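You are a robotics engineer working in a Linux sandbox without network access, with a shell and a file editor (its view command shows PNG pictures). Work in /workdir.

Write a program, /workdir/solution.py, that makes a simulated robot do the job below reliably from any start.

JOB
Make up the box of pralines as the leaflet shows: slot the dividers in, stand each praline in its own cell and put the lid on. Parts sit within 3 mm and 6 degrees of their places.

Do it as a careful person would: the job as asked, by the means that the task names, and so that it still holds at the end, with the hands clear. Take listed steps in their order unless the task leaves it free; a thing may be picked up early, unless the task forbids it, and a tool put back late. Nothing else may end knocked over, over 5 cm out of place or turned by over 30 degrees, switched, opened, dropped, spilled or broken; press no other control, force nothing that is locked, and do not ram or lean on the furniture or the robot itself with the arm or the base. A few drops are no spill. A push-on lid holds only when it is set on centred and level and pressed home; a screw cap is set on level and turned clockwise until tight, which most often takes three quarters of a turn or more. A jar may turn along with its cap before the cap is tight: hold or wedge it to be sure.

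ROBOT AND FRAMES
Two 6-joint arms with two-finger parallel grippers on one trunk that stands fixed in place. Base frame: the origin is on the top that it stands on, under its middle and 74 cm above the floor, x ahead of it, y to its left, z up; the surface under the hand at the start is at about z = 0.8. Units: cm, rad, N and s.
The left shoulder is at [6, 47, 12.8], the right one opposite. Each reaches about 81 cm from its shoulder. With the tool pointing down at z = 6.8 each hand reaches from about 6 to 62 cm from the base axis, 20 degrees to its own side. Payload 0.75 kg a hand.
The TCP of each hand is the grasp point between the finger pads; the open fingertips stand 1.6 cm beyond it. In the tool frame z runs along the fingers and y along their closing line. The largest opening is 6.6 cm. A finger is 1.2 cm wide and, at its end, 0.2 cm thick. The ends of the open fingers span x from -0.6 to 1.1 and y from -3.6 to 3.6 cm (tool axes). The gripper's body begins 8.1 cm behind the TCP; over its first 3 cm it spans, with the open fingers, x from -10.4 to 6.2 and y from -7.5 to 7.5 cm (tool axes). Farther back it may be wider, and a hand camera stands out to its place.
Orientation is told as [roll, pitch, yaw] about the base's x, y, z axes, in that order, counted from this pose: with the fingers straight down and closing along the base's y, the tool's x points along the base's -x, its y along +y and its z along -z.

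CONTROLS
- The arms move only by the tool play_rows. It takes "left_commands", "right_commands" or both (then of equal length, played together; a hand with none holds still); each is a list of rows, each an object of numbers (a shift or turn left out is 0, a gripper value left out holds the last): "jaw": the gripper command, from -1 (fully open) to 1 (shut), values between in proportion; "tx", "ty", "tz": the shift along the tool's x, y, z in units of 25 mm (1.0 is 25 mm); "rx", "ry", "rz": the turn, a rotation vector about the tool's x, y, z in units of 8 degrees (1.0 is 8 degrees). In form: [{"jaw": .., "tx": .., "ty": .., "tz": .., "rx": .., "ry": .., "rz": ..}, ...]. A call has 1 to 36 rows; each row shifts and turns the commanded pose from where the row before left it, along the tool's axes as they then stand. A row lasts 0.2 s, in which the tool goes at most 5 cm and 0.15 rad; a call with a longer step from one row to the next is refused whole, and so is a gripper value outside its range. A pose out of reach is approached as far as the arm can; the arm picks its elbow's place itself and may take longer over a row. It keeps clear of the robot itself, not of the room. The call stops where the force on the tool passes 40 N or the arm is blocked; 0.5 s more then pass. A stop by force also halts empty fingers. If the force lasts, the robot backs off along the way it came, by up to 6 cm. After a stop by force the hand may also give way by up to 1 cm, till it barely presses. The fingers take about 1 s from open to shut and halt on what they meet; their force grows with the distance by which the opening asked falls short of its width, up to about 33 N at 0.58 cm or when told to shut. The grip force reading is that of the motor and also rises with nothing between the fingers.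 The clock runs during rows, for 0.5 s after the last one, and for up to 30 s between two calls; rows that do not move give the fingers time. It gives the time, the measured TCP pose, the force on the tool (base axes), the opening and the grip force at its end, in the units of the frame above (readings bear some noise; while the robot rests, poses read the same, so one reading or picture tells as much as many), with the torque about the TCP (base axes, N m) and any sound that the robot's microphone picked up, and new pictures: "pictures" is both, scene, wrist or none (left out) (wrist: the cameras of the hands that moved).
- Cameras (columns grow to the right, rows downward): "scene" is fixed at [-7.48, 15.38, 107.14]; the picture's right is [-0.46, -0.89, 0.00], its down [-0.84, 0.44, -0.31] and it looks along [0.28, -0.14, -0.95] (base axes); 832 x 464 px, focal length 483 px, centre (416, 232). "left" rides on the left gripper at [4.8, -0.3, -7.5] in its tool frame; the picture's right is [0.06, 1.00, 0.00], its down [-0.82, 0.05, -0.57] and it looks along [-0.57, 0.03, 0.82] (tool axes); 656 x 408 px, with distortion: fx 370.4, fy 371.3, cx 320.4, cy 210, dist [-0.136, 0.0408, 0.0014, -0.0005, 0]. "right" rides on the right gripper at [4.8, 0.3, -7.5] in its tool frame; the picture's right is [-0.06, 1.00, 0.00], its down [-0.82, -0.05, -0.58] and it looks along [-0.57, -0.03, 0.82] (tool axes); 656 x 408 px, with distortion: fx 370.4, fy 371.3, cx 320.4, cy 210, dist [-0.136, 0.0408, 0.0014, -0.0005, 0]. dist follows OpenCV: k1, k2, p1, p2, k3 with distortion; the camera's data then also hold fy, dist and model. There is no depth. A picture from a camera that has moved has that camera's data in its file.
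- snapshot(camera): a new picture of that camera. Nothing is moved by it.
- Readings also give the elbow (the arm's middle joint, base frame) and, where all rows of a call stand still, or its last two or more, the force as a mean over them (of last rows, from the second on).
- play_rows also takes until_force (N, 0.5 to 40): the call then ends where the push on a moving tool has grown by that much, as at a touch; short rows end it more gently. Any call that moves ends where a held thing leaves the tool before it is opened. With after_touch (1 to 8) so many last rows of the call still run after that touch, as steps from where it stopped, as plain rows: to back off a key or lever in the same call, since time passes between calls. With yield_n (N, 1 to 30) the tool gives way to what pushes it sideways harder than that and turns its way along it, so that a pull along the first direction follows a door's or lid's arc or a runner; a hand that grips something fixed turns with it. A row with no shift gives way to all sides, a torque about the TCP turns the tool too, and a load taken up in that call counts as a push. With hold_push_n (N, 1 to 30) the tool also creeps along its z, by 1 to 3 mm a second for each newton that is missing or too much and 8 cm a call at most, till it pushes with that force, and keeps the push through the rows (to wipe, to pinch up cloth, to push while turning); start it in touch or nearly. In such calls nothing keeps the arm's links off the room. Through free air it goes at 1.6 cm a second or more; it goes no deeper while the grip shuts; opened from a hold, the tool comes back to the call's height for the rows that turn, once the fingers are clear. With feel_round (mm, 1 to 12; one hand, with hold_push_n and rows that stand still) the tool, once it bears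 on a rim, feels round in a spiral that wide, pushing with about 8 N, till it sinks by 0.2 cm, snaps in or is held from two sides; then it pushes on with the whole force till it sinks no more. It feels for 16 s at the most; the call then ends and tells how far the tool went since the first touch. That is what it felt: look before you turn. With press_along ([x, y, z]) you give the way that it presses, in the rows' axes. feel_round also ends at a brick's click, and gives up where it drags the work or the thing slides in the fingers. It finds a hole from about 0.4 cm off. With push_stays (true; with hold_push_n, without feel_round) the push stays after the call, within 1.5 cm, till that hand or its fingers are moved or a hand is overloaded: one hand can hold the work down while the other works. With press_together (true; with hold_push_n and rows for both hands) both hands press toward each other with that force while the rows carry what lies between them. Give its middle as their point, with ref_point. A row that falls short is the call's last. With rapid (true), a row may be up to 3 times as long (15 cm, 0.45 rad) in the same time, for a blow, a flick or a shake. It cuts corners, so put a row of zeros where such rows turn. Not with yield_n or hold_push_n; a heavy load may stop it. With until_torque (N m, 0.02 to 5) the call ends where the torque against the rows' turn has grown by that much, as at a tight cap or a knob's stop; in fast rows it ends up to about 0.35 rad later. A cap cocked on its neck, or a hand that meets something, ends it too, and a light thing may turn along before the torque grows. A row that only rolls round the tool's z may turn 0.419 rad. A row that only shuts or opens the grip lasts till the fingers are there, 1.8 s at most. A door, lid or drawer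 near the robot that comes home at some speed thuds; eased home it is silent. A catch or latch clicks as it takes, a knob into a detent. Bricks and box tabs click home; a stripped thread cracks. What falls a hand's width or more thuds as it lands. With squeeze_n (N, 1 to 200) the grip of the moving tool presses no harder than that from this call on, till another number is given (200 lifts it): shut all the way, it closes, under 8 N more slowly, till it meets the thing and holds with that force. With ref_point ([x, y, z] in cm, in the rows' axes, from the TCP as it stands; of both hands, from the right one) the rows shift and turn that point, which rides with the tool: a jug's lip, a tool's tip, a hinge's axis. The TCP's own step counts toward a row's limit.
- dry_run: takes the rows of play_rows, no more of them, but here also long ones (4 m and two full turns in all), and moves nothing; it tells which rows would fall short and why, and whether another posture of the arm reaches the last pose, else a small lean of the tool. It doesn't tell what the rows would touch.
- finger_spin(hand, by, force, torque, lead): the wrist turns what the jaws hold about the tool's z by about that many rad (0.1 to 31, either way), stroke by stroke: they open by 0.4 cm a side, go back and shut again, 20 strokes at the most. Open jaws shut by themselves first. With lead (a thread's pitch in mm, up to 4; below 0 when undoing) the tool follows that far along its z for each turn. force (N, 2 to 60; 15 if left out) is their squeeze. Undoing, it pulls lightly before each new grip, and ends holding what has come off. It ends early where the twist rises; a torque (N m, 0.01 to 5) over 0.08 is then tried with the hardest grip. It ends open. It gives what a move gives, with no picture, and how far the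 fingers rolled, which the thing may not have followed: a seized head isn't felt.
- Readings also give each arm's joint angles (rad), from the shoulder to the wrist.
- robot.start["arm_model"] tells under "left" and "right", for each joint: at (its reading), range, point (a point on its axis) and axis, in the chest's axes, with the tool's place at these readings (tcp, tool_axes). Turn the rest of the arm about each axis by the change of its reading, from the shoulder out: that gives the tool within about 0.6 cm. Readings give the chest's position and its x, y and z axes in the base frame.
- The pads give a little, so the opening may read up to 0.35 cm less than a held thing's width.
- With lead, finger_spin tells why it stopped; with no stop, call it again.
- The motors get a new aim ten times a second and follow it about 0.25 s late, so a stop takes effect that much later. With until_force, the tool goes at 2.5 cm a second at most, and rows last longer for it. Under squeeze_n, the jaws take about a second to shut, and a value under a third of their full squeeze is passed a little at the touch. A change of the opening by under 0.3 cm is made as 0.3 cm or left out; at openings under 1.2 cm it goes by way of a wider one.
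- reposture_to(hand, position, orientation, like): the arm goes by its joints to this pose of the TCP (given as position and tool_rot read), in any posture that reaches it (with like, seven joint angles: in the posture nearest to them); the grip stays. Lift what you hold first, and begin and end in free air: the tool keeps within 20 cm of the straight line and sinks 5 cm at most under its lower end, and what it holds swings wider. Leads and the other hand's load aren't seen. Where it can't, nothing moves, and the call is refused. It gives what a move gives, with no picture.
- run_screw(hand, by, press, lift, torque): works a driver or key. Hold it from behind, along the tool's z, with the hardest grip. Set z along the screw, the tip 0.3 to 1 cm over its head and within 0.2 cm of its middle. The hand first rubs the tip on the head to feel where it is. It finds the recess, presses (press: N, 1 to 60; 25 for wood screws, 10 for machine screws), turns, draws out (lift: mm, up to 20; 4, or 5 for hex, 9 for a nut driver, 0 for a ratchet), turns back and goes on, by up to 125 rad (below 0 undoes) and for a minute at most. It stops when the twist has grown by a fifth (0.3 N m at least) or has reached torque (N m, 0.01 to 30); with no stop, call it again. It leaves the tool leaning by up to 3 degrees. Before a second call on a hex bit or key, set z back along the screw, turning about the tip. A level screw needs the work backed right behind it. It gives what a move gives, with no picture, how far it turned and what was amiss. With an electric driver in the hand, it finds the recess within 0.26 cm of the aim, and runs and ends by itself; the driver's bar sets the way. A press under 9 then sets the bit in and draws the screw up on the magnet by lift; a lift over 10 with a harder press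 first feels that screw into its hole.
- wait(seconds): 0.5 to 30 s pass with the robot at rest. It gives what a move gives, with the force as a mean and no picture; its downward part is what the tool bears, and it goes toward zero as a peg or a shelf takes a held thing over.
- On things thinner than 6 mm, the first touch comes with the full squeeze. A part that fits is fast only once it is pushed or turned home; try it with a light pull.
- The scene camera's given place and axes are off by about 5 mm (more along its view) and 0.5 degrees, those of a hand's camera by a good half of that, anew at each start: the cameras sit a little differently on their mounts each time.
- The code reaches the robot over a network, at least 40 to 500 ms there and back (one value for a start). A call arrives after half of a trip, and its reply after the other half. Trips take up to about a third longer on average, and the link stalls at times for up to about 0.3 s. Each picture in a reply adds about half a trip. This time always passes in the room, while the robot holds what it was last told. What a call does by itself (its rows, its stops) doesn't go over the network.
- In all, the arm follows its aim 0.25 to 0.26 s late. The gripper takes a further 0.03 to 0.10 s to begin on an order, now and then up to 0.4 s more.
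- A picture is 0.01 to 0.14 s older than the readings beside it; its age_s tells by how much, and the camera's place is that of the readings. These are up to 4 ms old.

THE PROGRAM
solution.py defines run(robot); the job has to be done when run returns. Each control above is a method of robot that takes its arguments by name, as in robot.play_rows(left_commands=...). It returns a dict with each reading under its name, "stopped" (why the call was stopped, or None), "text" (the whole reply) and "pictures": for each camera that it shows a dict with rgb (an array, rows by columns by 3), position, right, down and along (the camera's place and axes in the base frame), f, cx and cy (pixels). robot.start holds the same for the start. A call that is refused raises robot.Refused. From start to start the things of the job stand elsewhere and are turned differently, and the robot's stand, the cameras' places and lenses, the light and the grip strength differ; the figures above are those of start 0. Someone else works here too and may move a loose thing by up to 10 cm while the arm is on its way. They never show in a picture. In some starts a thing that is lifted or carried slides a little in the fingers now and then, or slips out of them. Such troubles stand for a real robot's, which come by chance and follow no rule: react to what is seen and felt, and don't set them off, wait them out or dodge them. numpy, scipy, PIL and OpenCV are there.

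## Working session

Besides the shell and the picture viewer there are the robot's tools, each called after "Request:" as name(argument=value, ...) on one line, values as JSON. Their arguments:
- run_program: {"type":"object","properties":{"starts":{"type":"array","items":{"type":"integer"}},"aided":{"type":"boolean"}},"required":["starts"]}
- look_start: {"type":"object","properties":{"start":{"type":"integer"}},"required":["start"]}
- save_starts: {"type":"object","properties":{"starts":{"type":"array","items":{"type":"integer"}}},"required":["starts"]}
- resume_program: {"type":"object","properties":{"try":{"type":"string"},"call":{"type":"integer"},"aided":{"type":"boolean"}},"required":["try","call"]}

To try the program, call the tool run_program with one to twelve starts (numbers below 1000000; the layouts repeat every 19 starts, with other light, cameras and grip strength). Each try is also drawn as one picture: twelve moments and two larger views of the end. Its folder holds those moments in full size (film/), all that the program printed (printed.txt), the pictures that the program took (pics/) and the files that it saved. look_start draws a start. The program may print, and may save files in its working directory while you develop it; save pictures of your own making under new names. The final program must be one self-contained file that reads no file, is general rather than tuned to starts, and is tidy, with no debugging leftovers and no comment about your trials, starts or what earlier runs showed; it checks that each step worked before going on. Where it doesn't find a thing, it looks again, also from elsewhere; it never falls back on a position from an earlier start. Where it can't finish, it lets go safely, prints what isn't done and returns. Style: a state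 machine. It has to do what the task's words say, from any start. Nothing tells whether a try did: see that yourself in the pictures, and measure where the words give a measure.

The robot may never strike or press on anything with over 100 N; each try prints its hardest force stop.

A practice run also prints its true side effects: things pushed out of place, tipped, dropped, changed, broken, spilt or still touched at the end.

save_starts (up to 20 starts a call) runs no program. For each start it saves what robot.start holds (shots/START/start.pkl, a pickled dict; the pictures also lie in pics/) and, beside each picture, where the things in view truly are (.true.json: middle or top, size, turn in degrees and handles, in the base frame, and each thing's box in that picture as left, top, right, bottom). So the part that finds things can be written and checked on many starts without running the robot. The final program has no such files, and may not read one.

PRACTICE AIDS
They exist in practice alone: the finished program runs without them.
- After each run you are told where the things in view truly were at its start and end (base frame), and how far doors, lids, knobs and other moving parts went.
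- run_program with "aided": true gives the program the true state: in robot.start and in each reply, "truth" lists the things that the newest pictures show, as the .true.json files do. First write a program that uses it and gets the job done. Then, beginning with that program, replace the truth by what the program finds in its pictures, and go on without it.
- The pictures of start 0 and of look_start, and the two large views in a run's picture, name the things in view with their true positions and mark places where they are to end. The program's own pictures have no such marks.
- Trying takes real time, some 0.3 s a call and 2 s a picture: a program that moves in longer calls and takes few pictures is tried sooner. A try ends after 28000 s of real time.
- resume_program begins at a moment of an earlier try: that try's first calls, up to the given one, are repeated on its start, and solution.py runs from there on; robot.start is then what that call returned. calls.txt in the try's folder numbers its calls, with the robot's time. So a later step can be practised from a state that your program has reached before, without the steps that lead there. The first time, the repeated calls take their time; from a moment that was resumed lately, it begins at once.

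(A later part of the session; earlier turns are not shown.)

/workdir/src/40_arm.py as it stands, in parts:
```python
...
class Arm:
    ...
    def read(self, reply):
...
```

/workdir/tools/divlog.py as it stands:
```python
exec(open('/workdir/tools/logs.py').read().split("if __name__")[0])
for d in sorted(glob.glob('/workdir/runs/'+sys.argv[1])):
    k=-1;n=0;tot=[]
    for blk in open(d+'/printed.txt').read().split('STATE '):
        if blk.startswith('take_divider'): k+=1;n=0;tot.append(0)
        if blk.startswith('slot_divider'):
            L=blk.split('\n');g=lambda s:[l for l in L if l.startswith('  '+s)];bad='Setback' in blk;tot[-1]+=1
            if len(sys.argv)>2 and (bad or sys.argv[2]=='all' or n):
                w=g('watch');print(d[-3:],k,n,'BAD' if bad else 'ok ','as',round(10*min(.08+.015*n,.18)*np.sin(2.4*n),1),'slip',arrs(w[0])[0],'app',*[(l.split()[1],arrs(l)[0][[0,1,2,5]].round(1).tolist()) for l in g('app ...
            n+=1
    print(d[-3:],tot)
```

Request:
run_program(starts=[199,200,202,203,204,205,206,207,208,196,197])

```text
start 199: the program ran to its end; ended at 1468 s after 625 calls; force stops 0; side effects: none; picture: runs/027_start199/film.png
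truly, at the start (base frame, cm): long divider middle [20.9, 36.0, 1.7], turned -90.0 degrees; long divider middle [23.7, 36.0, 1.7], turned -90.0 degrees; short divider middle [26.5, 36.0, 1.7], turned -90.0 degrees; short divider middle [29.3, 36.0, 1.7], turned -90.0 degrees; short divider middle [32.1, 36.0, 1.7], turned -90.0 degrees; dark praline middle [46.2, 9.8, 1.2], turned 78.0 degrees; dark praline middle [43.0, -29.1, 1.2], turned 59.0 degrees; dark praline middle [18.9, -21.6, 1.2], turned 97.0 degrees; dark praline middle [31.0, -12.9, 2.6], turned 112.0 degrees; cherry praline middle [42.8, -5.8, 1.3], turned -38.0 degrees; cherry praline middle [24.3, -2.0, 1.3], turned 99.0 degrees; cherry praline middle [29.2, -21.1, 2.7], turned -27.0 degrees; pistachio praline middle [24.6, -8.7, 2.6], turned -134.0 degrees; pistachio praline middle [49.9, -5.8, 1.2], turned -62.0 degrees; layered praline middle [36.9, -20.8, 2.6], turned 131.0 degrees; layered praline middle [18.1, -27.4, 1.2], turned 65.0 degrees
truly, at the end (base frame, cm): long divider middle [33.0, 10.0, 2.1], turned -90.0 degrees; long divider middle [29.0, 10.0, 2.1], turned -90.0 degrees; short divider middle [31.0, 6.0, 2.1], turned 0.0 degrees; short divider middle [31.0, 10.0, 2.1], turned 0.0 degrees; short divider middle [31.0, 14.0, 2.1], turned 0.0 degrees; dark praline middle [27.0, 16.0, 2.4], turned 93.0 degrees; dark praline middle [31.0, 12.0, 2.4], turned 148.0 degrees; dark praline middle [31.0, 8.0, 2.4], turned 137.0 degrees; dark praline middle [35.0, 4.0, 2.4], turned 98.0 degrees; cherry praline middle [31.0, 16.1, 2.5], turned -35.0 degrees; cherry praline middle [30.9, 3.9, 2.5], turned -21.0 degrees; cherry praline middle [35.1, 16.0, 2.5], turned 143.0 degrees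; cherry praline middle [26.9, 4.0, 2.5], turned -27.0 degrees; pistachio praline middle [27.1, 12.0, 2.4], turned -106.0 degrees; pistachio praline middle [35.1, 8.0, 2.4], turned -54.0 degrees; layered praline middle [27.0, 8.0, 2.4], turned 179.0 degrees

start 200: the program ran to its end; ended at 1358 s after 605 calls; force stops 0; side effects: none; picture: runs/027_start200/film.png
truly, at the start (base frame, cm): long divider middle [20.9, 36.0, 1.7], turned -90.0 degrees; long divider middle [23.7, 36.0, 1.7], turned -90.0 degrees; short divider middle [26.5, 36.0, 1.7], turned -90.0 degrees; short divider middle [29.3, 36.0, 1.7], turned -90.0 degrees; short divider middle [32.1, 36.0, 1.7], turned -90.0 degrees; dark praline middle [23.2, -2.7, 1.2], turned -116.0 degrees; dark praline middle [48.8, 7.1, 1.2], turned -112.0 degrees; dark praline middle [48.2, -2.9, 1.2], turned -10.0 degrees; dark praline middle [32.4, -16.2, 2.6], turned -61.0 degrees; cherry praline middle [43.2, 20.8, 1.3], turned -29.0 degrees; cherry praline middle [16.1, -3.6, 1.3], turned 146.0 degrees; cherry praline middle [14.6, -18.9, 1.3], turned 93.0 degrees; cherry praline middle [33.0, -36.7, 1.3], turned -11.0 degrees; pistachio praline middle [35.9, -24.0, 2.6], turned -42.0 degrees; pistachio praline middle [18.4, -33.8, 1.2], turned 27.0 degrees; layered praline middle [19.1, -16.4, 1.2], turned -48.0 degrees
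truly, at the end (base frame, cm): long divider middle [33.0, 10.0, 2.1], turned -90.0 degrees; long divider middle [28.9, 10.0, 2.1], turned -90.0 degrees; short divider middle [31.0, 6.0, 2.1], turned 0.0 degrees; short divider middle [30.9, 10.0, 2.1], turned 0.0 degrees; short divider middle [30.9, 14.0, 2.1], turned 0.0 degrees; dark praline middle [26.9, 15.9, 2.4], turned -30.0 degrees; dark praline middle [30.9, 8.0, 2.4], turned 0.0 degrees; dark praline middle [31.0, 11.9, 2.4], turned 0.0 degrees; dark praline middle [35.0, 4.0, 2.4], turned -60.0 degrees; cherry praline middle [31.0, 16.0, 2.5], turned -43.0 degrees; cherry praline middle [34.8, 16.1, 2.5], turned 179.0 degrees; cherry praline middle [27.0, 3.9, 2.5], turned 60.0 degrees; cherry praline middle [31.0, 3.9, 2.5], turned 17.0 degrees; pistachio praline middle [35.0, 8.1, 2.4], turned -31.0 degrees; pistachio praline middle [27.0, 12.0, 2.4], turned 81.0 degrees; layered praline middle [35.0, 12.0, 2.4], turned -89.0 degrees

start 202: the program ran to its end; ended at 1551 s after 676 calls; force stops 0; side effects: none; picture: runs/027_start202/film.png
truly, at the start (base frame, cm): long divider middle [20.9, 36.0, 1.7], turned -90.0 degrees; long divider middle [23.7, 36.0, 1.7], turned -90.0 degrees; short divider middle [26.5, 36.0, 1.7], turned -90.0 degrees; short divider middle [29.3, 36.0, 1.7], turned -90.0 degrees; short divider middle [32.1, 36.0, 1.7], turned -90.0 degrees; dark praline middle [16.4, -29.3, 1.2], turned -166.0 degrees; dark praline middle [19.3, 14.5, 1.2], turned -95.0 degrees; dark praline middle [43.5, -31.6, 1.2], turned -105.0 degrees; dark praline middle [30.3, -19.9, 2.6], turned -174.0 degrees; cherry praline middle [24.4, -9.2, 2.7], turned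 -83.0 degrees; cherry praline middle [43.7, -5.0, 1.3], turned 177.0 degrees; cherry praline middle [13.3, -9.4, 1.3], turned -4.0 degrees; cherry praline middle [13.5, -16.5, 1.3], turned 90.0 degrees; pistachio praline middle [48.8, -16.8, 1.2], turned 12.0 degrees; pistachio praline middle [45.8, -23.6, 1.2], turned 158.0 degrees; layered praline middle [41.3, 2.9, 1.2], turned -53.0 degrees
truly, at the end (base frame, cm): long divider middle [33.0, 9.9, 2.1], turned -90.0 degrees; long divider middle [29.0, 9.9, 2.1], turned -90.0 degrees; short divider middle [31.0, 5.9, 2.1], turned 0.0 degrees; short divider middle [31.0, 9.9, 2.1], turned 0.0 degrees; short divider middle [31.0, 13.9, 2.1], turned 0.0 degrees; dark praline middle [35.0, 3.8, 2.4], turned 178.0 degrees; dark praline middle [27.0, 15.9, 2.4], turned -110.0 degrees; dark praline middle [31.0, 12.0, 2.4], turned -58.0 degrees; dark praline middle [31.1, 8.0, 2.4], turned -176.0 degrees; cherry praline middle [27.1, 3.8, 2.5], turned -99.0 degrees; cherry praline middle [31.1, 4.0, 2.5], turned -170.0 degrees; cherry praline middle [35.0, 16.0, 2.5], turned 29.0 degrees; cherry praline middle [30.9, 15.9, 2.5], turned 132.0 degrees; pistachio praline middle [27.0, 11.8, 2.4], turned -34.0 degrees; pistachio praline middle [35.1, 7.9, 2.4], turned 175.0 degrees; layered praline middle [27.0, 7.9, 2.4], turned -1.0 degrees

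start 203: the program ran to its end; ended at 1467 s after 662 calls; force stops 0; side effects: none; picture: runs/027_start203/film.png
truly, at the start (base frame, cm): long divider middle [20.9, 36.0, 1.7], turned -90.0 degrees; long divider middle [23.7, 36.0, 1.7], turned -90.0 degrees; short divider middle [26.5, 36.0, 1.7], turned -90.0 degrees; short divider middle [29.3, 36.0, 1.7], turned -90.0 degrees; short divider middle [32.1, 36.0, 1.7], turned -90.0 degrees; dark praline middle [47.3, -1.9, 1.2], turned -38.0 degrees; dark praline middle [48.7, -8.4, 1.2], turned 10.0 degrees; dark praline middle [24.5, -33.8, 1.2], turned -109.0 degrees; dark praline middle [18.6, -14.4, 1.2], turned -40.0 degrees; cherry praline middle [16.3, 18.2, 1.3], turned -86.0 degrees; cherry praline middle [49.4, 10.4, 1.3], turned -147.0 degrees; cherry praline middle [37.7, -14.6, 2.7], turned -137.0 degrees; cherry praline middle [43.4, -24.3, 1.3], turned -90.0 degrees; pistachio praline middle [18.9, -26.0, 1.2], turned -158.0 degrees; pistachio praline middle [16.9, -6.4, 1.2], turned 124.0 degrees; layered praline middle [26.3, -12.6, 2.6], turned -11.0 degrees
truly, at the end (base frame, cm): long divider middle [33.0, 10.0, 2.1], turned -90.0 degrees; long divider middle [29.0, 10.0, 2.1], turned -90.0 degrees; short divider middle [31.0, 6.1, 2.1], turned 0.0 degrees; short divider middle [31.0, 10.0, 2.1], turned 0.0 degrees; short divider middle [31.0, 14.0, 2.1], turned 0.0 degrees; dark praline middle [35.0, 4.0, 2.4], turned -41.0 degrees; dark praline middle [31.0, 8.0, 2.4], turned 56.0 degrees; dark praline middle [27.0, 15.9, 2.4], turned -121.0 degrees; dark praline middle [31.0, 12.0, 2.4], turned -16.0 degrees; cherry praline middle [35.1, 16.0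, 2.5], turned -60.0 degrees; cherry praline middle [31.0, 16.1, 2.5], turned 165.0 degrees; cherry praline middle [27.0, 4.0, 2.5], turned -141.0 degrees; cherry praline middle [31.1, 4.1, 2.5], turned -50.0 degrees; pistachio praline middle [35.0, 7.9, 2.4], turned -127.0 degrees; pistachio praline middle [27.0, 12.1, 2.4], turned 152.0 degrees; layered praline middle [35.1, 12.0, 2.4], turned 0.0 degrees

start 204: the program ran to its end; ended at 1773 s after 688 calls; force stops 0; side effects: none; picture: runs/027_start204/film.png
truly, at the start (base frame, cm): long divider middle [20.9, 36.0, 1.7], turned -90.0 degrees; long divider middle [23.7, 36.0, 1.7], turned -90.0 degrees; short divider middle [26.5, 36.0, 1.7], turned -90.0 degrees; short divider middle [29.3, 36.0, 1.7], turned -90.0 degrees; short divider middle [32.1, 36.0, 1.7], turned -90.0 degrees; dark praline middle [19.1, -29.1, 1.2], turned 28.0 degrees; dark praline middle [49.1, -8.7, 1.2], turned 131.0 degrees; dark praline middle [46.5, -23.6, 1.2], turned 32.0 degrees; dark praline middle [32.9, -25.2, 2.6], turned -127.0 degrees; cherry praline middle [46.8, -28.6, 1.3], turned -109.0 degrees; cherry praline middle [34.9, -12.1, 2.7], turned 173.0 degrees; cherry praline middle [16.5, -1.5, 1.3], turned 69.0 degrees; cherry praline middle [16.0, -21.9, 1.3], turned -116.0 degrees; pistachio praline middle [49.1, 6.0, 1.2], turned 54.0 degrees; pistachio praline middle [29.1, -35.2, 1.2], turned -25.0 degrees; layered praline middle [27.4, -17.4, 2.6], turned 33.0 degrees
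truly, at the end (base frame, cm): long divider middle [33.0, 9.9, 2.1], turned -90.0 degrees; long divider middle [29.0, 9.9, 2.1], turned -90.0 degrees; short divider middle [31.0, 6.0, 2.1], turned 0.0 degrees; short divider middle [31.0, 9.9, 2.1], turned 0.0 degrees; short divider middle [31.0, 13.9, 2.1], turned 0.0 degrees; dark praline middle [35.2, 3.9, 2.4], turned 58.0 degrees; dark praline middle [31.0, 12.0, 2.4], turned 145.0 degrees; dark praline middle [31.1, 8.0, 2.4], turned 47.0 degrees; dark praline middle [27.1, 16.0, 2.4], turned -176.0 degrees; cherry praline middle [30.9, 16.1, 2.5], turned -135.0 degrees; cherry praline middle [26.9, 3.8, 2.5], turned 173.0 degrees; cherry praline middle [34.9, 16.0, 2.5], turned 100.0 degrees; cherry praline middle [31.1, 3.8, 2.5], turned -149.0 degrees; pistachio praline middle [27.1, 12.0, 2.4], turned 38.0 degrees; pistachio praline middle [35.1, 7.9, 2.4], turned -12.0 degrees; layered praline middle [35.0, 12.0, 2.4], turned -90.0 degrees

start 205: the program ran to its end; ended at 1429 s after 608 calls; force stops 0; side effects: none; picture: runs/027_start205/film.png
truly, at the start (base frame, cm): long divider middle [20.9, 36.0, 1.7], turned -90.0 degrees; long divider middle [23.7, 36.0, 1.7], turned -90.0 degrees; short divider middle [26.5, 36.0, 1.7], turned -90.0 degrees; short divider middle [29.3, 36.0, 1.7], turned -90.0 degrees; short divider middle [32.1, 36.0, 1.7], turned -90.0 degrees; dark praline middle [19.7, 11.8, 1.2], turned -64.0 degrees; dark praline middle [18.5, -35.7, 1.2], turned 125.0 degrees; dark praline middle [38.4, -2.8, 1.2], turned 12.0 degrees; dark praline middle [30.5, -36.4, 1.2], turned -144.0 degrees; cherry praline middle [14.4, 0.6, 1.3], turned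 39.0 degrees; cherry praline middle [47.4, -26.2, 1.3], turned 156.0 degrees; cherry praline middle [49.4, -0.2, 1.3], turned -46.0 degrees; cherry praline middle [26.0, -17.0, 2.7], turned -39.0 degrees; pistachio praline middle [19.5, -23.1, 1.2], turned -62.0 degrees; pistachio praline middle [47.3, -7.8, 1.2], turned 50.0 degrees; layered praline middle [30.7, -26.2, 2.6], turned -68.0 degrees
truly, at the end (base frame, cm): long divider middle [33.0, 9.9, 2.1], turned -90.0 degrees; long divider middle [29.0, 9.9, 2.1], turned -90.0 degrees; short divider middle [31.0, 6.0, 2.1], turned 0.0 degrees; short divider middle [31.0, 10.0, 2.1], turned 0.0 degrees; short divider middle [31.0, 14.0, 2.1], turned 0.0 degrees; dark praline middle [27.0, 15.8, 2.4], turned -86.0 degrees; dark praline middle [31.1, 8.0, 2.4], turned 121.0 degrees; dark praline middle [31.0, 11.8, 2.4], turned 57.0 degrees; dark praline middle [35.1, 3.9, 2.4], turned -127.0 degrees; cherry praline middle [31.0, 16.1, 2.5], turned 65.0 degrees; cherry praline middle [31.0, 3.9, 2.5], turned 171.0 degrees; cherry praline middle [35.0, 16.0, 2.5], turned -60.0 degrees; cherry praline middle [27.0, 3.9, 2.5], turned -55.0 degrees; pistachio praline middle [27.1, 12.0, 2.4], turned -20.0 degrees; pistachio praline middle [35.1, 7.9, 2.4], turned 50.0 degrees; layered praline middle [26.9, 8.0, 2.4], turned -1.0 degrees

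start 206: the program ran to its end; ended at 1433 s after 616 calls; force stops 0; side effects: none; picture: runs/027_start206/film.png
truly, at the start (base frame, cm): long divider middle [20.9, 36.0, 1.7], turned -90.0 degrees; long divider middle [23.7, 36.0, 1.7], turned -90.0 degrees; short divider middle [26.5, 36.0, 1.7], turned -90.0 degrees; short divider middle [29.3, 36.0, 1.7], turned -90.0 degrees; short divider middle [32.1, 36.0, 1.7], turned -90.0 degrees; dark praline middle [16.5, -5.3, 1.2], turned -5.0 degrees; dark praline middle [45.0, -29.4, 1.2], turned -94.0 degrees; dark praline middle [17.4, -32.4, 1.2], turned 73.0 degrees; dark praline middle [14.0, -11.3, 1.2], turned -174.0 degrees; cherry praline middle [33.8, -26.2, 2.7], turned 31.0 degrees; cherry praline middle [13.1, 4.2, 1.3], turned -3.0 degrees; cherry praline middle [15.7, -18.7, 1.3], turned 11.0 degrees; cherry praline middle [36.6, -13.9, 2.7], turned 20.0 degrees; pistachio praline middle [46.1, 14.7, 1.2], turned -86.0 degrees; pistachio praline middle [27.8, -17.0, 2.6], turned 123.0 degrees; layered praline middle [23.9, -35.1, 1.2], turned 100.0 degrees
truly, at the end (base frame, cm): long divider middle [32.9, 9.9, 2.1], turned -90.0 degrees; long divider middle [29.0, 9.9, 2.1], turned -90.0 degrees; short divider middle [30.9, 5.9, 2.1], turned 0.0 degrees; short divider middle [31.0, 9.9, 2.1], turned 0.0 degrees; short divider middle [30.9, 13.9, 2.1], turned 0.0 degrees; dark praline middle [26.9, 16.0, 2.4], turned 27.0 degrees; dark praline middle [30.9, 7.9, 2.4], turned -87.0 degrees; dark praline middle [35.0, 3.9, 2.4], turned 73.0 degrees; dark praline middle [31.0, 11.8, 2.4], turned -146.0 degrees; cherry praline middle [26.9, 3.8, 2.5], turned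 46.0 degrees; cherry praline middle [35.0, 15.9, 2.5], turned 29.0 degrees; cherry praline middle [31.0, 15.9, 2.5], turned 59.0 degrees; cherry praline middle [30.9, 3.8, 2.5], turned -24.0 degrees; pistachio praline middle [26.9, 11.8, 2.4], turned -123.0 degrees; pistachio praline middle [35.1, 8.0, 2.4], turned 110.0 degrees; layered praline middle [34.9, 11.8, 2.4], turned -180.0 degrees

start 207: the program ran to its end; ended at 1601 s after 611 calls; force stops 0; side effects: none; picture: runs/027_start207/film.png
truly, at the start (base frame, cm): long divider middle [20.9, 21.0, 1.7], turned -90.0 degrees; long divider middle [23.7, 21.0, 1.7], turned -90.0 degrees; short divider middle [26.5, 21.0, 1.7], turned -90.0 degrees; short divider middle [29.3, 21.0, 1.7], turned -90.0 degrees; short divider middle [32.1, 21.0, 1.7], turned -90.0 degrees; dark praline middle [19.0, -22.2, 1.2], turned 19.0 degrees; dark praline middle [34.8, -48.7, 1.2], turned 77.0 degrees; dark praline middle [43.3, -50.9, 1.2], turned -57.0 degrees; dark praline middle [46.1, -42.0, 1.2], turned 8.0 degrees; cherry praline middle [11.8, -21.4, 1.3], turned -111.0 degrees; cherry praline middle [42.2, -18.4, 1.3], turned 144.0 degrees; cherry praline middle [23.9, -51.5, 1.3], turned -30.0 degrees; cherry praline middle [40.9, -40.5, 2.7], turned 50.0 degrees; pistachio praline middle [18.1, -35.3, 1.2], turned 41.0 degrees; pistachio praline middle [19.5, -15.4, 1.2], turned -32.0 degrees; layered praline middle [34.5, -30.1, 2.6], turned 103.0 degrees
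truly, at the end (base frame, cm): long divider middle [33.0, -5.1, 2.1], turned -90.0 degrees; long divider middle [29.1, -5.1, 2.1], turned -90.0 degrees; short divider middle [31.1, -9.1, 2.1], turned 0.0 degrees; short divider middle [31.1, -5.1, 2.1], turned 0.0 degrees; short divider middle [31.1, -1.0, 2.1], turned 0.0 degrees; dark praline middle [27.2, 0.9, 2.4], turned 60.0 degrees; dark praline middle [31.1, -3.0, 2.4], turned 46.0 degrees; dark praline middle [35.1, -11.1, 2.4], turned -2.0 degrees; dark praline middle [31.1, -7.1, 2.4], turned 55.0 degrees; cherry praline middle [27.1, -11.2, 2.5], turned -138.0 degrees; cherry praline middle [31.0, -11.1, 2.5], turned 100.0 degrees; cherry praline middle [31.0, 0.8, 2.5], turned 30.0 degrees; cherry praline middle [35.1, 0.9, 2.5], turned 83.0 degrees; pistachio praline middle [27.2, -3.0, 2.4], turned 48.0 degrees; pistachio praline middle [35.1, -7.0, 2.4], turned -46.0 degrees; layered praline middle [27.0, -7.1, 2.4], turned 90.0 degrees

start 208: the program ran to its end; ended at 1686 s after 699 calls; force stops 0; side effects: none; picture: runs/027_start208/film.png
truly, at the start (base frame, cm): long divider middle [20.9, 36.0, 1.7], turned -90.0 degrees; long divider middle [23.7, 36.0, 1.7], turned -90.0 degrees; short divider middle [26.5, 36.0, 1.7], turned -90.0 degrees; short divider middle [29.3, 36.0, 1.7], turned -90.0 degrees; short divider middle [32.1, 36.0, 1.7], turned -90.0 degrees; dark praline middle [44.5, -15.1, 1.2], turned 1.0 degrees; dark praline middle [19.3, -22.3, 1.2], turned 80.0 degrees; dark praline middle [47.5, -15.6, 1.2], turned -23.0 degrees; dark praline middle [42.8, -0.9, 1.2], turned 5.0 degrees; cherry praline middle [47.2, -25.0, 1.3], turned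 -51.0 degrees; cherry praline middle [44.3, -34.7, 1.3], turned 86.0 degrees; cherry praline middle [17.0, -4.4, 1.3], turned 168.0 degrees; cherry praline middle [19.7, 4.5, 1.3], turned -172.0 degrees; pistachio praline middle [17.5, 18.2, 1.2], turned 170.0 degrees; pistachio praline middle [15.1, -31.2, 1.2], turned 154.0 degrees; layered praline middle [29.9, -24.7, 2.6], turned 162.0 degrees
truly, at the end (base frame, cm): long divider middle [32.9, 10.0, 2.1], turned -90.0 degrees; long divider middle [28.9, 10.0, 2.1], turned -90.0 degrees; short divider middle [30.9, 6.0, 2.1], turned 0.0 degrees; short divider middle [30.9, 9.9, 2.1], turned 0.0 degrees; short divider middle [30.9, 14.0, 2.1], turned 0.0 degrees; dark praline middle [27.0, 15.9, 2.4], turned 68.0 degrees; dark praline middle [31.0, 8.0, 2.4], turned 119.0 degrees; dark praline middle [31.0, 12.1, 2.4], turned -11.0 degrees; dark praline middle [35.1, 4.0, 2.4], turned 18.0 degrees; cherry praline middle [30.9, 3.9, 2.5], turned -36.0 degrees; cherry praline middle [26.8, 3.8, 2.5], turned 116.0 degrees; cherry praline middle [31.0, 16.2, 2.5], turned -135.0 degrees; cherry praline middle [34.9, 16.0, 2.5], turned 156.0 degrees; pistachio praline middle [27.0, 11.8, 2.4], turned -174.0 degrees; pistachio praline middle [35.1, 8.1, 2.4], turned -165.0 degrees; layered praline middle [34.9, 11.8, 2.4], turned -90.0 degrees

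start 196: the program ran to its end; ended at 1509 s after 627 calls; force stops 0; side effects: none; picture: runs/027_start196/film.png
truly, at the start (base frame, cm): long divider middle [10.9, 26.0, 1.7], turned -90.0 degrees; long divider middle [13.7, 26.0, 1.7], turned -90.0 degrees; short divider middle [16.5, 26.0, 1.7], turned -90.0 degrees; short divider middle [19.3, 26.0, 1.7], turned -90.0 degrees; short divider middle [22.1, 26.0, 1.7], turned -90.0 degrees; dark praline middle [35.9, 2.3, 1.2], turned -173.0 degrees; dark praline middle [2.4, -22.4, 1.2], turned 40.0 degrees; dark praline middle [7.4, -10.9, 1.2], turned -153.0 degrees; dark praline middle [17.4, -15.1, 1.4], turned 0.0 degrees; cherry praline middle [24.3, -47.8, 1.3], turned 55.0 degrees; cherry praline middle [32.4, -40.7, 1.3], turned -16.0 degrees; cherry praline middle [39.3, -21.3, 1.3], turned 105.0 degrees; cherry praline middle [25.4, -28.9, 2.7], turned 44.0 degrees; pistachio praline middle [30.3, -13.8, 1.2], turned 119.0 degrees; pistachio praline middle [33.3, -25.8, 1.4], turned 90.0 degrees; layered praline middle [17.9, -31.1, 2.6], turned 165.0 degrees
truly, at the end (base frame, cm): long divider middle [22.9, -0.1, 2.1], turned -90.0 degrees; long divider middle [19.0, -0.1, 2.1], turned -90.0 degrees; short divider middle [21.0, -4.1, 2.1], turned 0.0 degrees; short divider middle [21.0, -0.1, 2.1], turned 0.0 degrees; short divider middle [21.0, 4.0, 2.1], turned 0.0 degrees; dark praline middle [17.0, 5.9, 2.4], turned -154.0 degrees; dark praline middle [25.1, -6.2, 2.4], turned -1.0 degrees; dark praline middle [21.0, -2.1, 2.4], turned -160.0 degrees; dark praline middle [21.0, 2.0, 2.4], turned 2.0 degrees; cherry praline middle [21.1, 5.9, 2.5],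 turned 100.0 degrees; cherry praline middle [25.0, 5.8, 2.5], turned -60.0 degrees; cherry praline middle [17.0, -6.0, 2.5], turned 150.0 degrees; cherry praline middle [20.9, -6.3, 2.5], turned 38.0 degrees; pistachio praline middle [25.0, -2.1, 2.4], turned 102.0 degrees; pistachio praline middle [17.1, 1.9, 2.4], turned 126.0 degrees; layered praline middle [17.0, -2.1, 2.4], turned 180.0 degrees

start 197: the program ran to its end; ended at 1768 s after 727 calls; force stops 0; side effects: none; picture: runs/027_start197/film.png
truly, at the start (base frame, cm): long divider middle [20.9, 36.0, 1.7], turned -90.0 degrees; long divider middle [23.7, 36.0, 1.7], turned -90.0 degrees; short divider middle [26.5, 36.0, 1.7], turned -90.0 degrees; short divider middle [29.3, 36.0, 1.7], turned -90.0 degrees; short divider middle [32.1, 36.0, 1.7], turned -90.0 degrees; dark praline middle [42.6, -7.5, 1.7], turned 79.0 degrees; dark praline middle [28.8, -15.9, 2.6], turned 122.0 degrees; dark praline middle [18.7, -15.2, 1.2], turned 120.0 degrees; dark praline middle [48.1, -9.1, 1.2], turned 143.0 degrees; cherry praline middle [49.4, -17.0, 1.3], turned 123.0 degrees; cherry praline middle [44.6, -27.0, 1.3], turned -25.0 degrees; cherry praline middle [21.6, -9.6, 2.7], turned -12.0 degrees; cherry praline middle [36.9, -23.0, 2.7], turned 177.0 degrees; pistachio praline middle [43.3, -1.9, 1.2], turned 38.0 degrees; pistachio praline middle [36.9, -15.4, 2.6], turned -105.0 degrees; layered praline middle [42.3, 8.5, 1.2], turned -166.0 degrees
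truly, at the end (base frame, cm): long divider middle [33.0, 10.0, 2.1], turned -90.0 degrees; long divider middle [29.0, 9.9, 2.1], turned -90.0 degrees; short divider middle [30.9, 6.0, 2.1], turned 0.0 degrees; short divider middle [31.0, 10.0, 2.1], turned 0.0 degrees; short divider middle [30.9, 13.9, 2.1], turned 0.0 degrees; dark praline middle [30.9, 11.9, 2.4], turned -146.0 degrees; dark praline middle [35.1, 4.0, 2.4], turned 110.0 degrees; dark praline middle [27.1, 15.9, 2.4], turned -117.0 degrees; dark praline middle [31.0, 7.9, 2.4], turned 123.0 degrees; cherry praline middle [34.9, 16.0, 2.5], turned 163.0 degrees; cherry praline middle [30.9, 16.0, 2.5], turned 66.0 degrees; cherry praline middle [26.9, 3.8, 2.5], turned -30.0 degrees; cherry praline middle [31.0, 3.9, 2.5], turned -174.0 degrees; pistachio praline middle [27.0, 12.0, 2.4], turned -34.0 degrees; pistachio praline middle [35.0, 8.0, 2.4], turned -102.0 degrees; layered praline middle [34.9, 11.8, 2.4], turned 90.0 degrees
```

```bash
cd /workdir; for r in runs/027*; do echo "== $r"; grep -E "Setback|Not done|made up|unreachable|  LID" $r/printed.txt | uniq -c | cut -c1-150; done
```

```text
== runs/027_start196
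      1 Setback: the pistachio praline is not where it was
      1   LID 180 13.78 [-0.16 -0.06  0.29  0.    0.   -0.04] [13.78 13.81  0.46]
      1 The box is made up.
== runs/027_start197
      1 Setback: the divider did not go into its slots
      1 Setback: the cherry praline is not where it was
      1   LID 206 14.1 [-0.85 -0.42  0.24  0.    0.   -0.  ] [14.1  14.4   1.45]
      1 The box is made up.
== runs/027_start199
      1 Setback: the divider did not go into its slots
      1   LID 179 13.08 [-0.   -0.56  0.17  0.    0.    0.23] [13.08 13.23  0.99]
      1 The box is made up.
== runs/027_start200
      1 Setback: the divider did not go into its slots
      1 Setback: the dark praline is not where it was
      1 Setback: the layered praline is not where it was
      1   LID 180 13.87 [-0.07 -0.95  0.29  0.    0.   -0.07] [13.87 14.06  0.94]
      1 The box is made up.
== runs/027_start202
      1   LID 193 13.83 [-0.73  0.24  0.19  0.    0.    0.13] [13.83 13.98  1.02]
      1 The box is made up.
== runs/027_start203
      3 Setback: the divider did not go into its slots
      1   LID 190 12.4 [ 0.83 -0.62  0.18  0.    0.    0.22] [12.4  12.63  1.14]
      1 The box is made up.
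== runs/027_start204
      1 Setback: the dark praline has moved
      1 Setback: the dark praline is not where it was
      1   LID 201 14.17 [-0.25 -0.4   0.46  0.    0.    0.1 ] [14.17 14.37  1.34]
      1 The box is made up.
== runs/027_start205
      1   LID 181 12.92 [-0.19  0.61  0.61  0.    0.   -0.24] [12.92 13.23  1.45]
      1 The box is made up.
== runs/027_start206
      2 Setback: the divider did not go into its slots
      1   LID 181 13.07 [-0.93 -0.01  0.12  0.    0.   -0.01] [13.07 13.12  1.12]
      1 The box is made up.
== runs/027_start207
      2 Setback: the divider did not go into its slots
      1 Setback: the cherry praline is not where it was
      1   LID 176 13.73 [-0.85 -0.27 -0.08  0.    0.   -0.21] [13.73 13.98  1.36]
      1 The box is made up.
== runs/027_start208
      2 Setback: the divider did not go into its slots
      1 Setback: the dark praline is not where it was
      1   LID 206 12.22 [-0.82 -0.56  0.19  0.    0.    0.04] [12.22 12.52  1.43]
      1 The box is made up.
```

View /workdir/runs/027_start196/film.png

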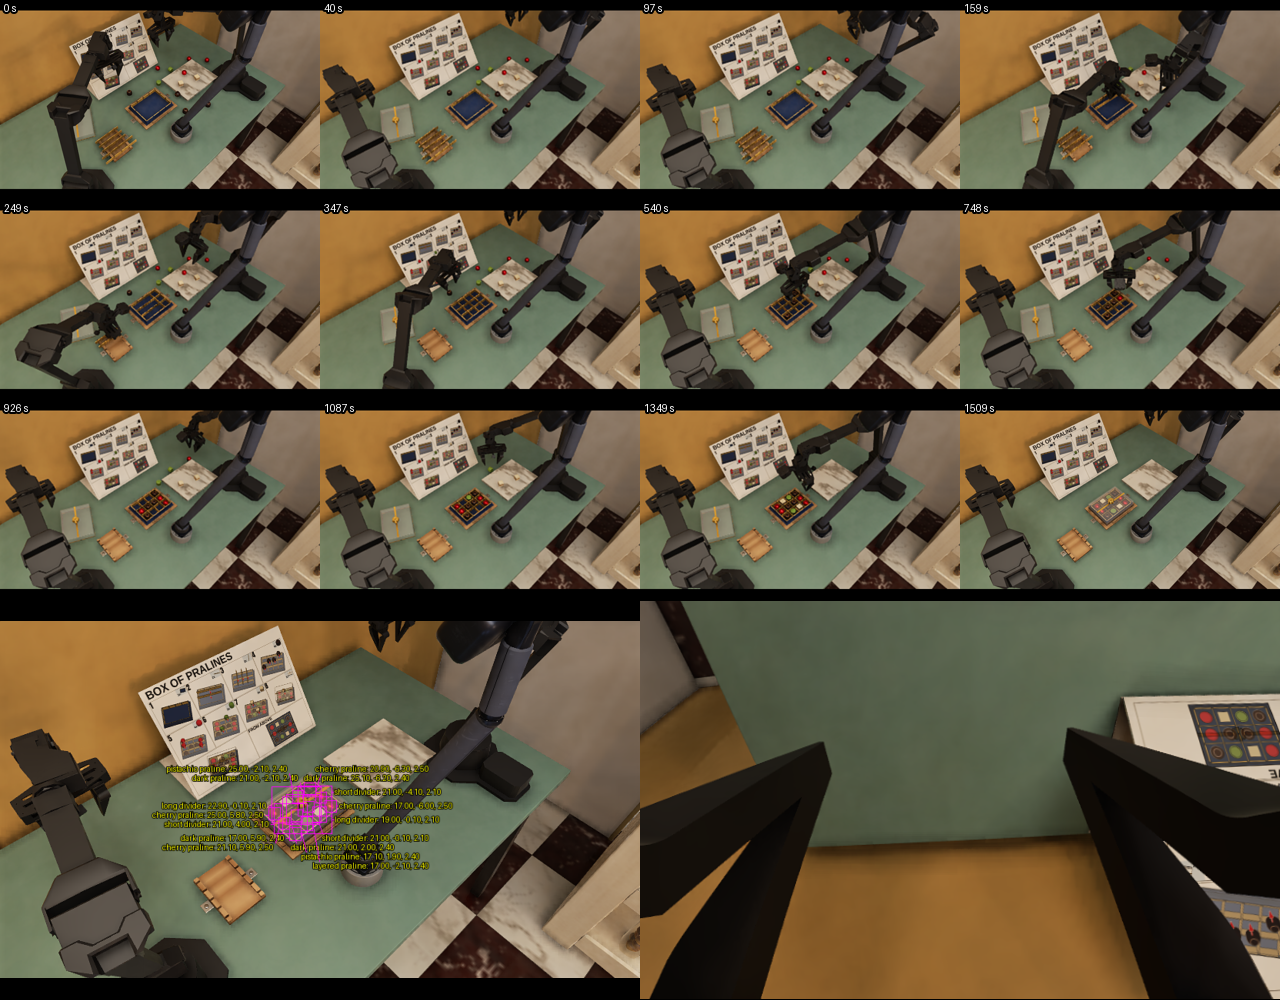

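```bash
cd /workdir && python - <<'EOF'
import glob,re
n=0
for f in sorted(glob.glob('runs/0[12]*/printed.txt')):
    L=open(f).read().splitlines()
    if not any('STATE slot_divider' in l for l in L): continue
    n+=1
    st=''
    for i,l in enumerate(L):
        if l.startswith('STATE'): st=l
        if ('left the tool' in l or 'slipped' in l or 'turned in the' in l or 'does not show in' in l) and not any('TEST DROP' in x for x in L[max(0,i-4):i]):
            print(f[5:-12],st,'|',l[:110])
print(n)
EOF
python tools/divlog.py 'runs/027*' | tail -30 | cut -c1-200
```

```text
019_start23 STATE put_lid 496 999.5 | SETBACK the left arm was stopped: stopped in row 36 (left hand): the held thing left the tool; the commanded p
019_start23 STATE put_lid 497 1007.8 | SETBACK the lid slipped out of the fingers
019_start44 STATE put 433 1035.5 | SETBACK the right arm was stopped: stopped in row 8 (right hand): the held thing left the tool; the commanded 
019_start44 STATE put 435 1046.9 | SETBACK the pistachio praline slipped out of the fingers
019_start60 STATE put_lid 500 1000.2 | SETBACK the left arm was stopped: stopped in row 18 (left hand): the held thing left the tool; the commanded p
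019_start60 STATE put_lid 501 1004.9 | SETBACK the lid slipped out of the fingers
019_start94 STATE put 312 728.6 | SETBACK the right arm was stopped: stopped in row 21 (right hand): the held thing left the tool; the commanded
019_start94 STATE put 313 734.3 | SETBACK the dark praline slipped out of the fingers
020_start101 STATE take 930 2265.9 | Setback: the right arm was stopped: stopped in row 4 (right hand): the held thing left the tool; the commanded
020_start101 STATE take 936 2283.9 | Setback: the right arm was stopped: stopped in row 4 (right hand): the held thing left the tool; the commanded
020_start101 STATE take 944 2301.1 | Setback: the right arm was stopped: stopped in row 4 (right hand): the held thing left the tool; the commanded
020_start101 STATE take 952 2319.1 | Setback: the right arm was stopped: stopped in row 4 (right hand): the held thing left the tool; the commanded
020_start101 STATE put 966 2350.2 | Setback: the cherry praline slipped out of the fingers
020_start96 STATE take 183 396.7 | Setback: the right arm was stopped: stopped in row 5 (right hand): the held thing left the tool; the commanded
023_start159 STATE take 282 615.6 | Setback: the left arm was stopped: stopped in row 4 (left hand): the held thing left the tool; the commanded p
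023_start159 STATE take 527 1358.0 | Setback: the left arm was stopped: stopped in row 4 (left hand): the held thing left the tool; the commanded p
023_start159 STATE take 545 1412.2 | Setback: the left arm was stopped: stopped in row 4 (left hand): the held thing left the tool; the commanded p
023_start159 STATE take 552 1443.6 | Setback: the left arm was stopped: stopped in row 4 (left hand): the held thing left the tool; the commanded p
023_start159 STATE take 560 1459.1 | Setback: the left arm was stopped: stopped in row 4 (left hand): the held thing left the tool; the commanded p
023_start159 STATE take 568 1474.7 | Setback: the left arm was stopped: stopped in row 4 (left hand): the held thing left the tool; the commanded p
023_start163 STATE take 197 462.7 | Setback: the left arm was stopped: stopped in row 4 (left hand): the held thing left the tool; the commanded p
023_start163 STATE put 257 649.4 | Setback: the dark praline slipped out of the fingers
023_start163 STATE put 303 811.1 | Setback: the dark praline slipped out of the fingers
023_start163 STATE put 356 990.0 | Setback: the dark praline slipped out of the fingers
023_start163 STATE put 403 1160.2 | Setback: the dark praline slipped out of the fingers
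023_start163 STATE take 442 1282.7 | Setback: the left arm was stopped: stopped in row 4 (left hand): the held thing left the tool; the commanded p
023_start163 STATE take 449 1311.8 | Setback: the left arm was stopped: stopped in row 4 (left hand): the held thing left the tool; the commanded p
023_start163 STATE take 564 1689.0 | Setback: the left arm was stopped: stopped in row 4 (left hand): the held thing left the tool; the commanded p
023_start163 STATE take 571 1721.2 | Setback: the left arm was stopped: stopped in row 4 (left hand): the held thing left the tool; the commanded p
023_start163 STATE take 578 1736.7 | Setback: the left arm was stopped: stopped in row 4 (left hand): the held thing left the tool; the commanded p
024_start172 STATE lift 264 658.3 | Setback: the left arm was stopped: stopped in row 3 (left hand): the held thing left the tool; the commanded p
024_start172 STATE lift 281 724.7 | Setback: the left arm was stopped: stopped in row 4 (left hand): the held thing left the tool; the commanded p
024_start172 STATE lift 298 801.0 | Setback: the left arm was stopped: stopped in row 4 (left hand): the held thing left the tool; the commanded p
024_start172 STATE lift 331 970.7 | Setback: the left arm was stopped: stopped in row 3 (left hand): the held thing left the tool; the commanded p
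024_start172 STATE lift 348 1053.0 | Setback: the left arm was stopped: stopped in row 3 (left hand): the held thing left the tool; the commanded p
024_start172 STATE lift 398 1303.9 | Setback: the left arm was stopped: stopped in row 4 (left hand): the held thing left the tool; the commanded p
024_start172 STATE lift 459 1618.5 | Setback: the left arm was stopped: stopped in row 3 (left hand): the held thing left the tool; the commanded p
024_start182 STATE lift 444 1304.0 | Setback: the left arm was stopped: stopped in row 4 (left hand): the held thing left the tool; the commanded p
024_start182 STATE lift 463 1385.7 | Setback: the left arm was stopped: stopped in row 4 (left hand): the held thing left the tool; the commanded p
024_start182 STATE lift 480 1461.7 | Setback: the left arm was stopped: stopped in row 4 (left hand): the held thing left the tool; the commanded p
024_start182 STATE lift 498 1537.8 | Setback: the left arm was stopped: stopped in row 4 (left hand): the held thing left the tool; the commanded p
024_start182 STATE lift 517 1618.3 | Setback: the left arm was stopped: stopped in row 4 (left hand): the held thing left the tool; the commanded p
024_start182 STATE lift 535 1691.8 | Setback: the left arm was stopped: stopped in row 4 (left hand): the held thing left the tool; the commanded p
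024_start182 STATE lift 773 2442.0 | Setback: the left arm was stopped: stopped in row 4 (left hand): the held thing left the tool; the commanded p
024_start182 STATE lift 790 2512.5 | Setback: the left arm was stopped: stopped in row 4 (left hand): the held thing left the tool; the commanded p
026_start194 STATE put 446 1041.2 | Setback: the right arm was stopped: stopped in row 9 (right hand): the held thing left the tool; the commanded
026_start194 STATE put 447 1044.8 | Setback: the pistachio praline slipped out of the fingers
76
```

```bash
cd /workdir && cat runs/02[3-7]*/printed.txt | grep -E "^  grip [0-9.-]+ [0-9.]+$" | awk '{print $2}' | sort -n | uniq -c | tr '\n' ' '; echo; cat runs/02[67]*/printed.txt | grep -E "^  locate rack" | awk '{print $4}' | sort -n | uniq -c | tr '\n' ' '; echo; cat runs/02[67]*/printed.txt | grep -E "^  locate rack" | awk '{print $5}' | sort -n | head -12 | tr '\n' ' '; echo; cat tools/divlog.py | head -40; python tools/divlog.py '027*' bad | tail -30 | cut -c1-220
```

```text
      1 0.0       6 0.07      13 0.08       7 0.09      28 0.1      35 0.11      36 0.12      19 0.13       6 0.14       1 1.76       1 1.82       1 1.99       1 2.12       1 2.21       1 2.23       3 2.26       1 2.28       3 2.29       1 2.31       1 2.32       1 2.33       1 2.35       1 2.38       2 2.4       1 2.43       1 2.46       1 2.5       1 2.57       3 2.58       1 2.61       3 2.62       1 2.64       5 2.65       3 2.66       4 2.67       2 2.68       7 2.69       7 2.7       5 2.71       3 2.72       3 2.73       5 2.75       1 2.78       3 2.79       1 2.84       1 2.9       1 2.91       1 2.94       1 3.12       3 3.13       1 3.15 
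      1 0.64       1 0.67       1 0.7       2 0.74       1 0.75       2 0.77       1 0.78       1 0.79       1 0.81       3 0.82       2 0.83       2 0.84       1 0.85       1 0.86       1 0.87       6 0.88       2 0.89       3 0.9       4 0.91       5 0.92       1 0.95       2 0.96       5 0.97      11 0.98      10 0.99      25 1.0 
28 29 30 33 36 39 40 43 43 43 43 46 
exec(open('/workdir/tools/logs.py').read().split("if __name__")[0])
for d in sorted(glob.glob('/workdir/runs/'+sys.argv[1])):
    k=-1;n=0;tot=[]
    for blk in open(d+'/printed.txt').read().split('STATE '):
        if blk.startswith('take_divider'): k+=1;n=0;tot.append(0)
        if blk.startswith('slot_divider'):
            L=blk.split('\n');g=lambda s:[l for l in L if l.startswith('  '+s)];bad='Setback' in blk;tot[-1]+=1
            if len(sys.argv)>2 and (bad or sys.argv[2]=='all' or n):
                w=g('watch');print(d[-3:],k,n,'BAD' if bad else 'ok ','as',round(10*min(.08+.015*n,.18)*np.sin(2.4*n),1),'slip',arrs(w[0])[0],'app',*[(l.split()[1],arrs(l)[0][[0,1,2,5]].round(1).tolist()) for l in g('approach')],*[f"{s}{arrs(l)[0]}{arrs(l)[1][2]:.0f}" for s in('P2','P3','P4') for l in g(s)],*[f"W{l.split()[1]}{arrs(l)[1][[1,2,3]]}" for l in w[1:]])
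            n+=1
    print(d[-3:],tot)
199 3 0 BAD as 0.0 slip [-1.1 -0.7  0.4] app ('3', [-0.5, 0.4, -0.1, 0.1]) P2[-1.3  1.8  3.5]8 P3[-1.6 -0.5 11.3]10 P4[-2.  -0.9 15.8 -0.3  1.1  0.5]10
199 3 1 ok  as 0.6 slip [-0.3 -0.   1.5] app ('1', [0.2, -0.1, -1.6, -0.1]) P2[-0.8  1.1  0. ]4 P3[ 1.   0.1 -0.3]-2 P4[ 0.2 -0.2 -0.8 -0.5  0.3 -0. ]13 W0.72[ 0.   0.3 -0. ] W0.68[-0.   0.2 -0.1]
199 [1, 1, 1, 2, 1]
200 4 0 BAD as 0.0 slip [-1.  -1.4  0.2] app ('2', [0.0, 0.3, -0.9, 0.1]) P2[-0.3  1.2  3.1]10 P3[-1.2 -1.   8.2]9 P4[-1.5 -1.4 12.7 -0.1  0.8  0.4]9
200 4 1 ok  as 0.6 slip [0.3 0.1 3.5] app ('2', [0.5, 0.7, 0.1, 0.2]) P2[0.3 0.7 0.3]4 P3[ 0.7 -0.5 -1.4]-3 P4[ 0.3 -1.4 -2.1 -0.2  0.   0.1]10 W0.8[-0.3  0.3 -0.3] W0.68[-0.1  0.3 -0.4]
200 [1, 1, 1, 1, 2]
202 [1, 1, 1, 1, 1]
203 1 0 BAD as 0.0 slip [-0.2 -1.7 -0.8] app ('5', [-1.0, 0.6, -1.6, -0.2]) P2[ 1.3 -1.   4.3]8 P3[-0.3 -3.2  4.8]2 P4[-0.2 -3.7  9.2 -0.4 -0.2 -0.2]2
203 1 1 BAD as 0.6 slip [-1.7 -1.1 -5.2] app ('3', [0.5, -0.3, 1.6, 0.1]) P2[0.2 0.5 1.6]5 P3[ 0.5 -1.2  5.2]2 P4[ 0.7 -1.7  9.5 -0.6 -0.6  0.1]2
203 1 2 ok  as -1.1 slip [ 0.9 -1.6  2.6] app ('3', [0.1, 0.2, 1.2, -0.1]) P2[ 1.3  3.5 -0.5]6 P3[-0.8  0.   0.8]-2 P4[-0.1  0.6 -0.9 -0.2 -0.2 -0.3]11 W0.73[ 0.8 -0.1  0.1] W0.69[ 0.4 -1.8 -1.7]
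203 3 0 BAD as 0.0 slip [ 1.2 -0.5 -0.1] app ('5', [0.6, 0.7, 1.3, 0.1]) P2[-2.5  3.4  3.6]11 P3[-2.2  0.4 12. ]10 P4[-2.8 -0.1 16.5 -0.4  1.4  0.3]10
203 3 1 ok  as 0.6 slip [ 0.3 -0.4  1.1] app ('1', [0.1, -0.4, 0.4, 0.3]) P2[-0.5  0.5  0.4]6 P3[ 0.8 -1.3 -1.4]-2 P4[ 0.5 -2.  -1.4 -0.3  0.1  0.2]11 W0.89[-0.5  0.  -0.2] W0.71[-0.4  0.1 -0.2]
203 [1, 3, 1, 2, 1]
204 [1, 1, 1, 1, 1]
205 [1, 1, 1, 1, 1]
206 1 0 BAD as 0.0 slip [-0.1  0.5  0.3] app ('2', [-0.2, 0.4, -1.6, -0.1]) P2[1.2 1.4 0.7]7 P3[ 0.8 -1.   6.2]4 P4[ 1.  -1.3 10.6 -0.1 -0.2 -0.4]4
206 1 1 ok  as 0.6 slip [0.9 1.3 4.6] app ('1', [-0.0, 0.6, -0.8, 0.1]) P2[ 0.7  1.  -1.4]2 P3[-0.1 -0.2 -1.9]-3 P4[ 0.9 -1.3 -0.7 -0.2 -0.1  0.1]9 W0.97[-0.5  0.   0. ] W0.94[-0.5  0.1 -0.1]
206 4 0 BAD as 0.0 slip [-0.3  0.2  0.1] app ('1', [0.3, 0.5, -1.6, 0.0]) P2[-1.7  1.7  2.3]6 P3[-1.5 -0.8 11.7]15 P4[-1.9 -1.2 16.2 -0.3  0.8 -0. ]15
206 4 1 ok  as 0.6 slip [0.2 0.7 1.4] app ('1', [0.7, -0.4, 0.1, -0.2]) P2[-0.2  1.3  1.4]6 P3[ 0.6  0.1 -0. ]-2 P4[ 0.7 -0.9 -0.8 -0.5  0.2 -0.2]10 W0.6[-0.1  0.   0.2] W0.6[ 0.  -0.1  0.1]
206 [1, 2, 1, 1, 2]
207 1 0 BAD as 0.0 slip [-0.1  0.   0.1] app ('2', [-0.7, 0.7, -0.9, 0.0]) P2[ 1.9 -2.3  5. ]5 P3[-1.1 -3.4  6.5]3 P4[-0.8 -4.  10.8 -0.8 -0.5 -0.1]3
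207 1 1 ok  as 0.6 slip [-1.  -0.9 -6.6] app ('3', [0.4, 0.7, 0.1, -0.0]) P2[-0.8  2.  -4.3]2 P3[ 0.3 -0.3 -2. ]-1 P4[ 0.8 -0.9  0.5 -0.7 -0.2  0. ]11 W0.95[-0.9  0.8 -0.6] W0.91[-1.2  0.2 -0.2]
207 2 0 BAD as 0.0 slip [ 0.9 -0.6 -0.4] app ('4', [-0.0, -0.6, 2.2, -0.0]) P2[-1.   1.3  4. ]5 P3[-1.  -1.1 13. ]1 P4[-1.4 -1.5 17.5 -0.3  1.   0.2]1
207 2 1 ok  as 0.6 slip [ 0.2 -0.6 -1. ] app ('4', [-0.3, 0.1, 0.5, 0.0]) P2[-0.6  1.7 -0.6]3 P3[ 0.3  0.4 -1.2]-2 P4[-0.3  0.2 -0.6 -0.5  0.8 -0.1]5 W0.75[ 0.3 -0.3 -0.3] W0.71[ 0.3 -0.2 -0.1]
207 [1, 2, 2, 1, 1]
208 1 0 BAD as 0.0 slip [-0.1  0.6  0.1] app ('3', [0.4, 0.4, 0.9, -0.0]) P2[1.2 1.4 2. ]6 P3[ 1.1 -0.4  7.6]4 P4[ 1.5 -0.8 12.1 -0.3 -0.7 -0.6]4
208 1 1 ok  as 0.6 slip [0.7 0.8 3.9] app ('2', [0.0, 0.3, -0.0, 0.1]) P2[-0.6  0.7 -0.2]0 P3[ 0.9 -0.8  0.7]-2 P4[ 0.7 -1.4 -0.9 -0.5  0.2  0.2]13 W0.98[-0.8  0.3 -0. ] W0.93[-0.8  0.2 -0.2]
208 4 0 BAD as 0.0 slip [-1.4 -1.7  0.1] app ('2', [0.1, -0.5, -0.5, 0.0]) P2[-2.   1.2  2.5]9 P3[-1.4 -1.3 10.5]10 P4[-2.1 -1.9 15.  -0.6  1.4  0.5]10
208 4 1 ok  as 0.6 slip [-0.2  0.2  1.2] app ('4', [-0.2, -0.2, 0.1, -0.1]) P2[-0.2  0.3  0.8]6 P3[ 1.  -0.7  0.6]-1 P4[ 1.1 -0.  -1.6  0.   0.2 -0.1]10 W0.97[ 0.3  0.5 -0. ] W0.93[ 0.   0.7 -0.1]
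208 [1, 2, 1, 1, 2]
```

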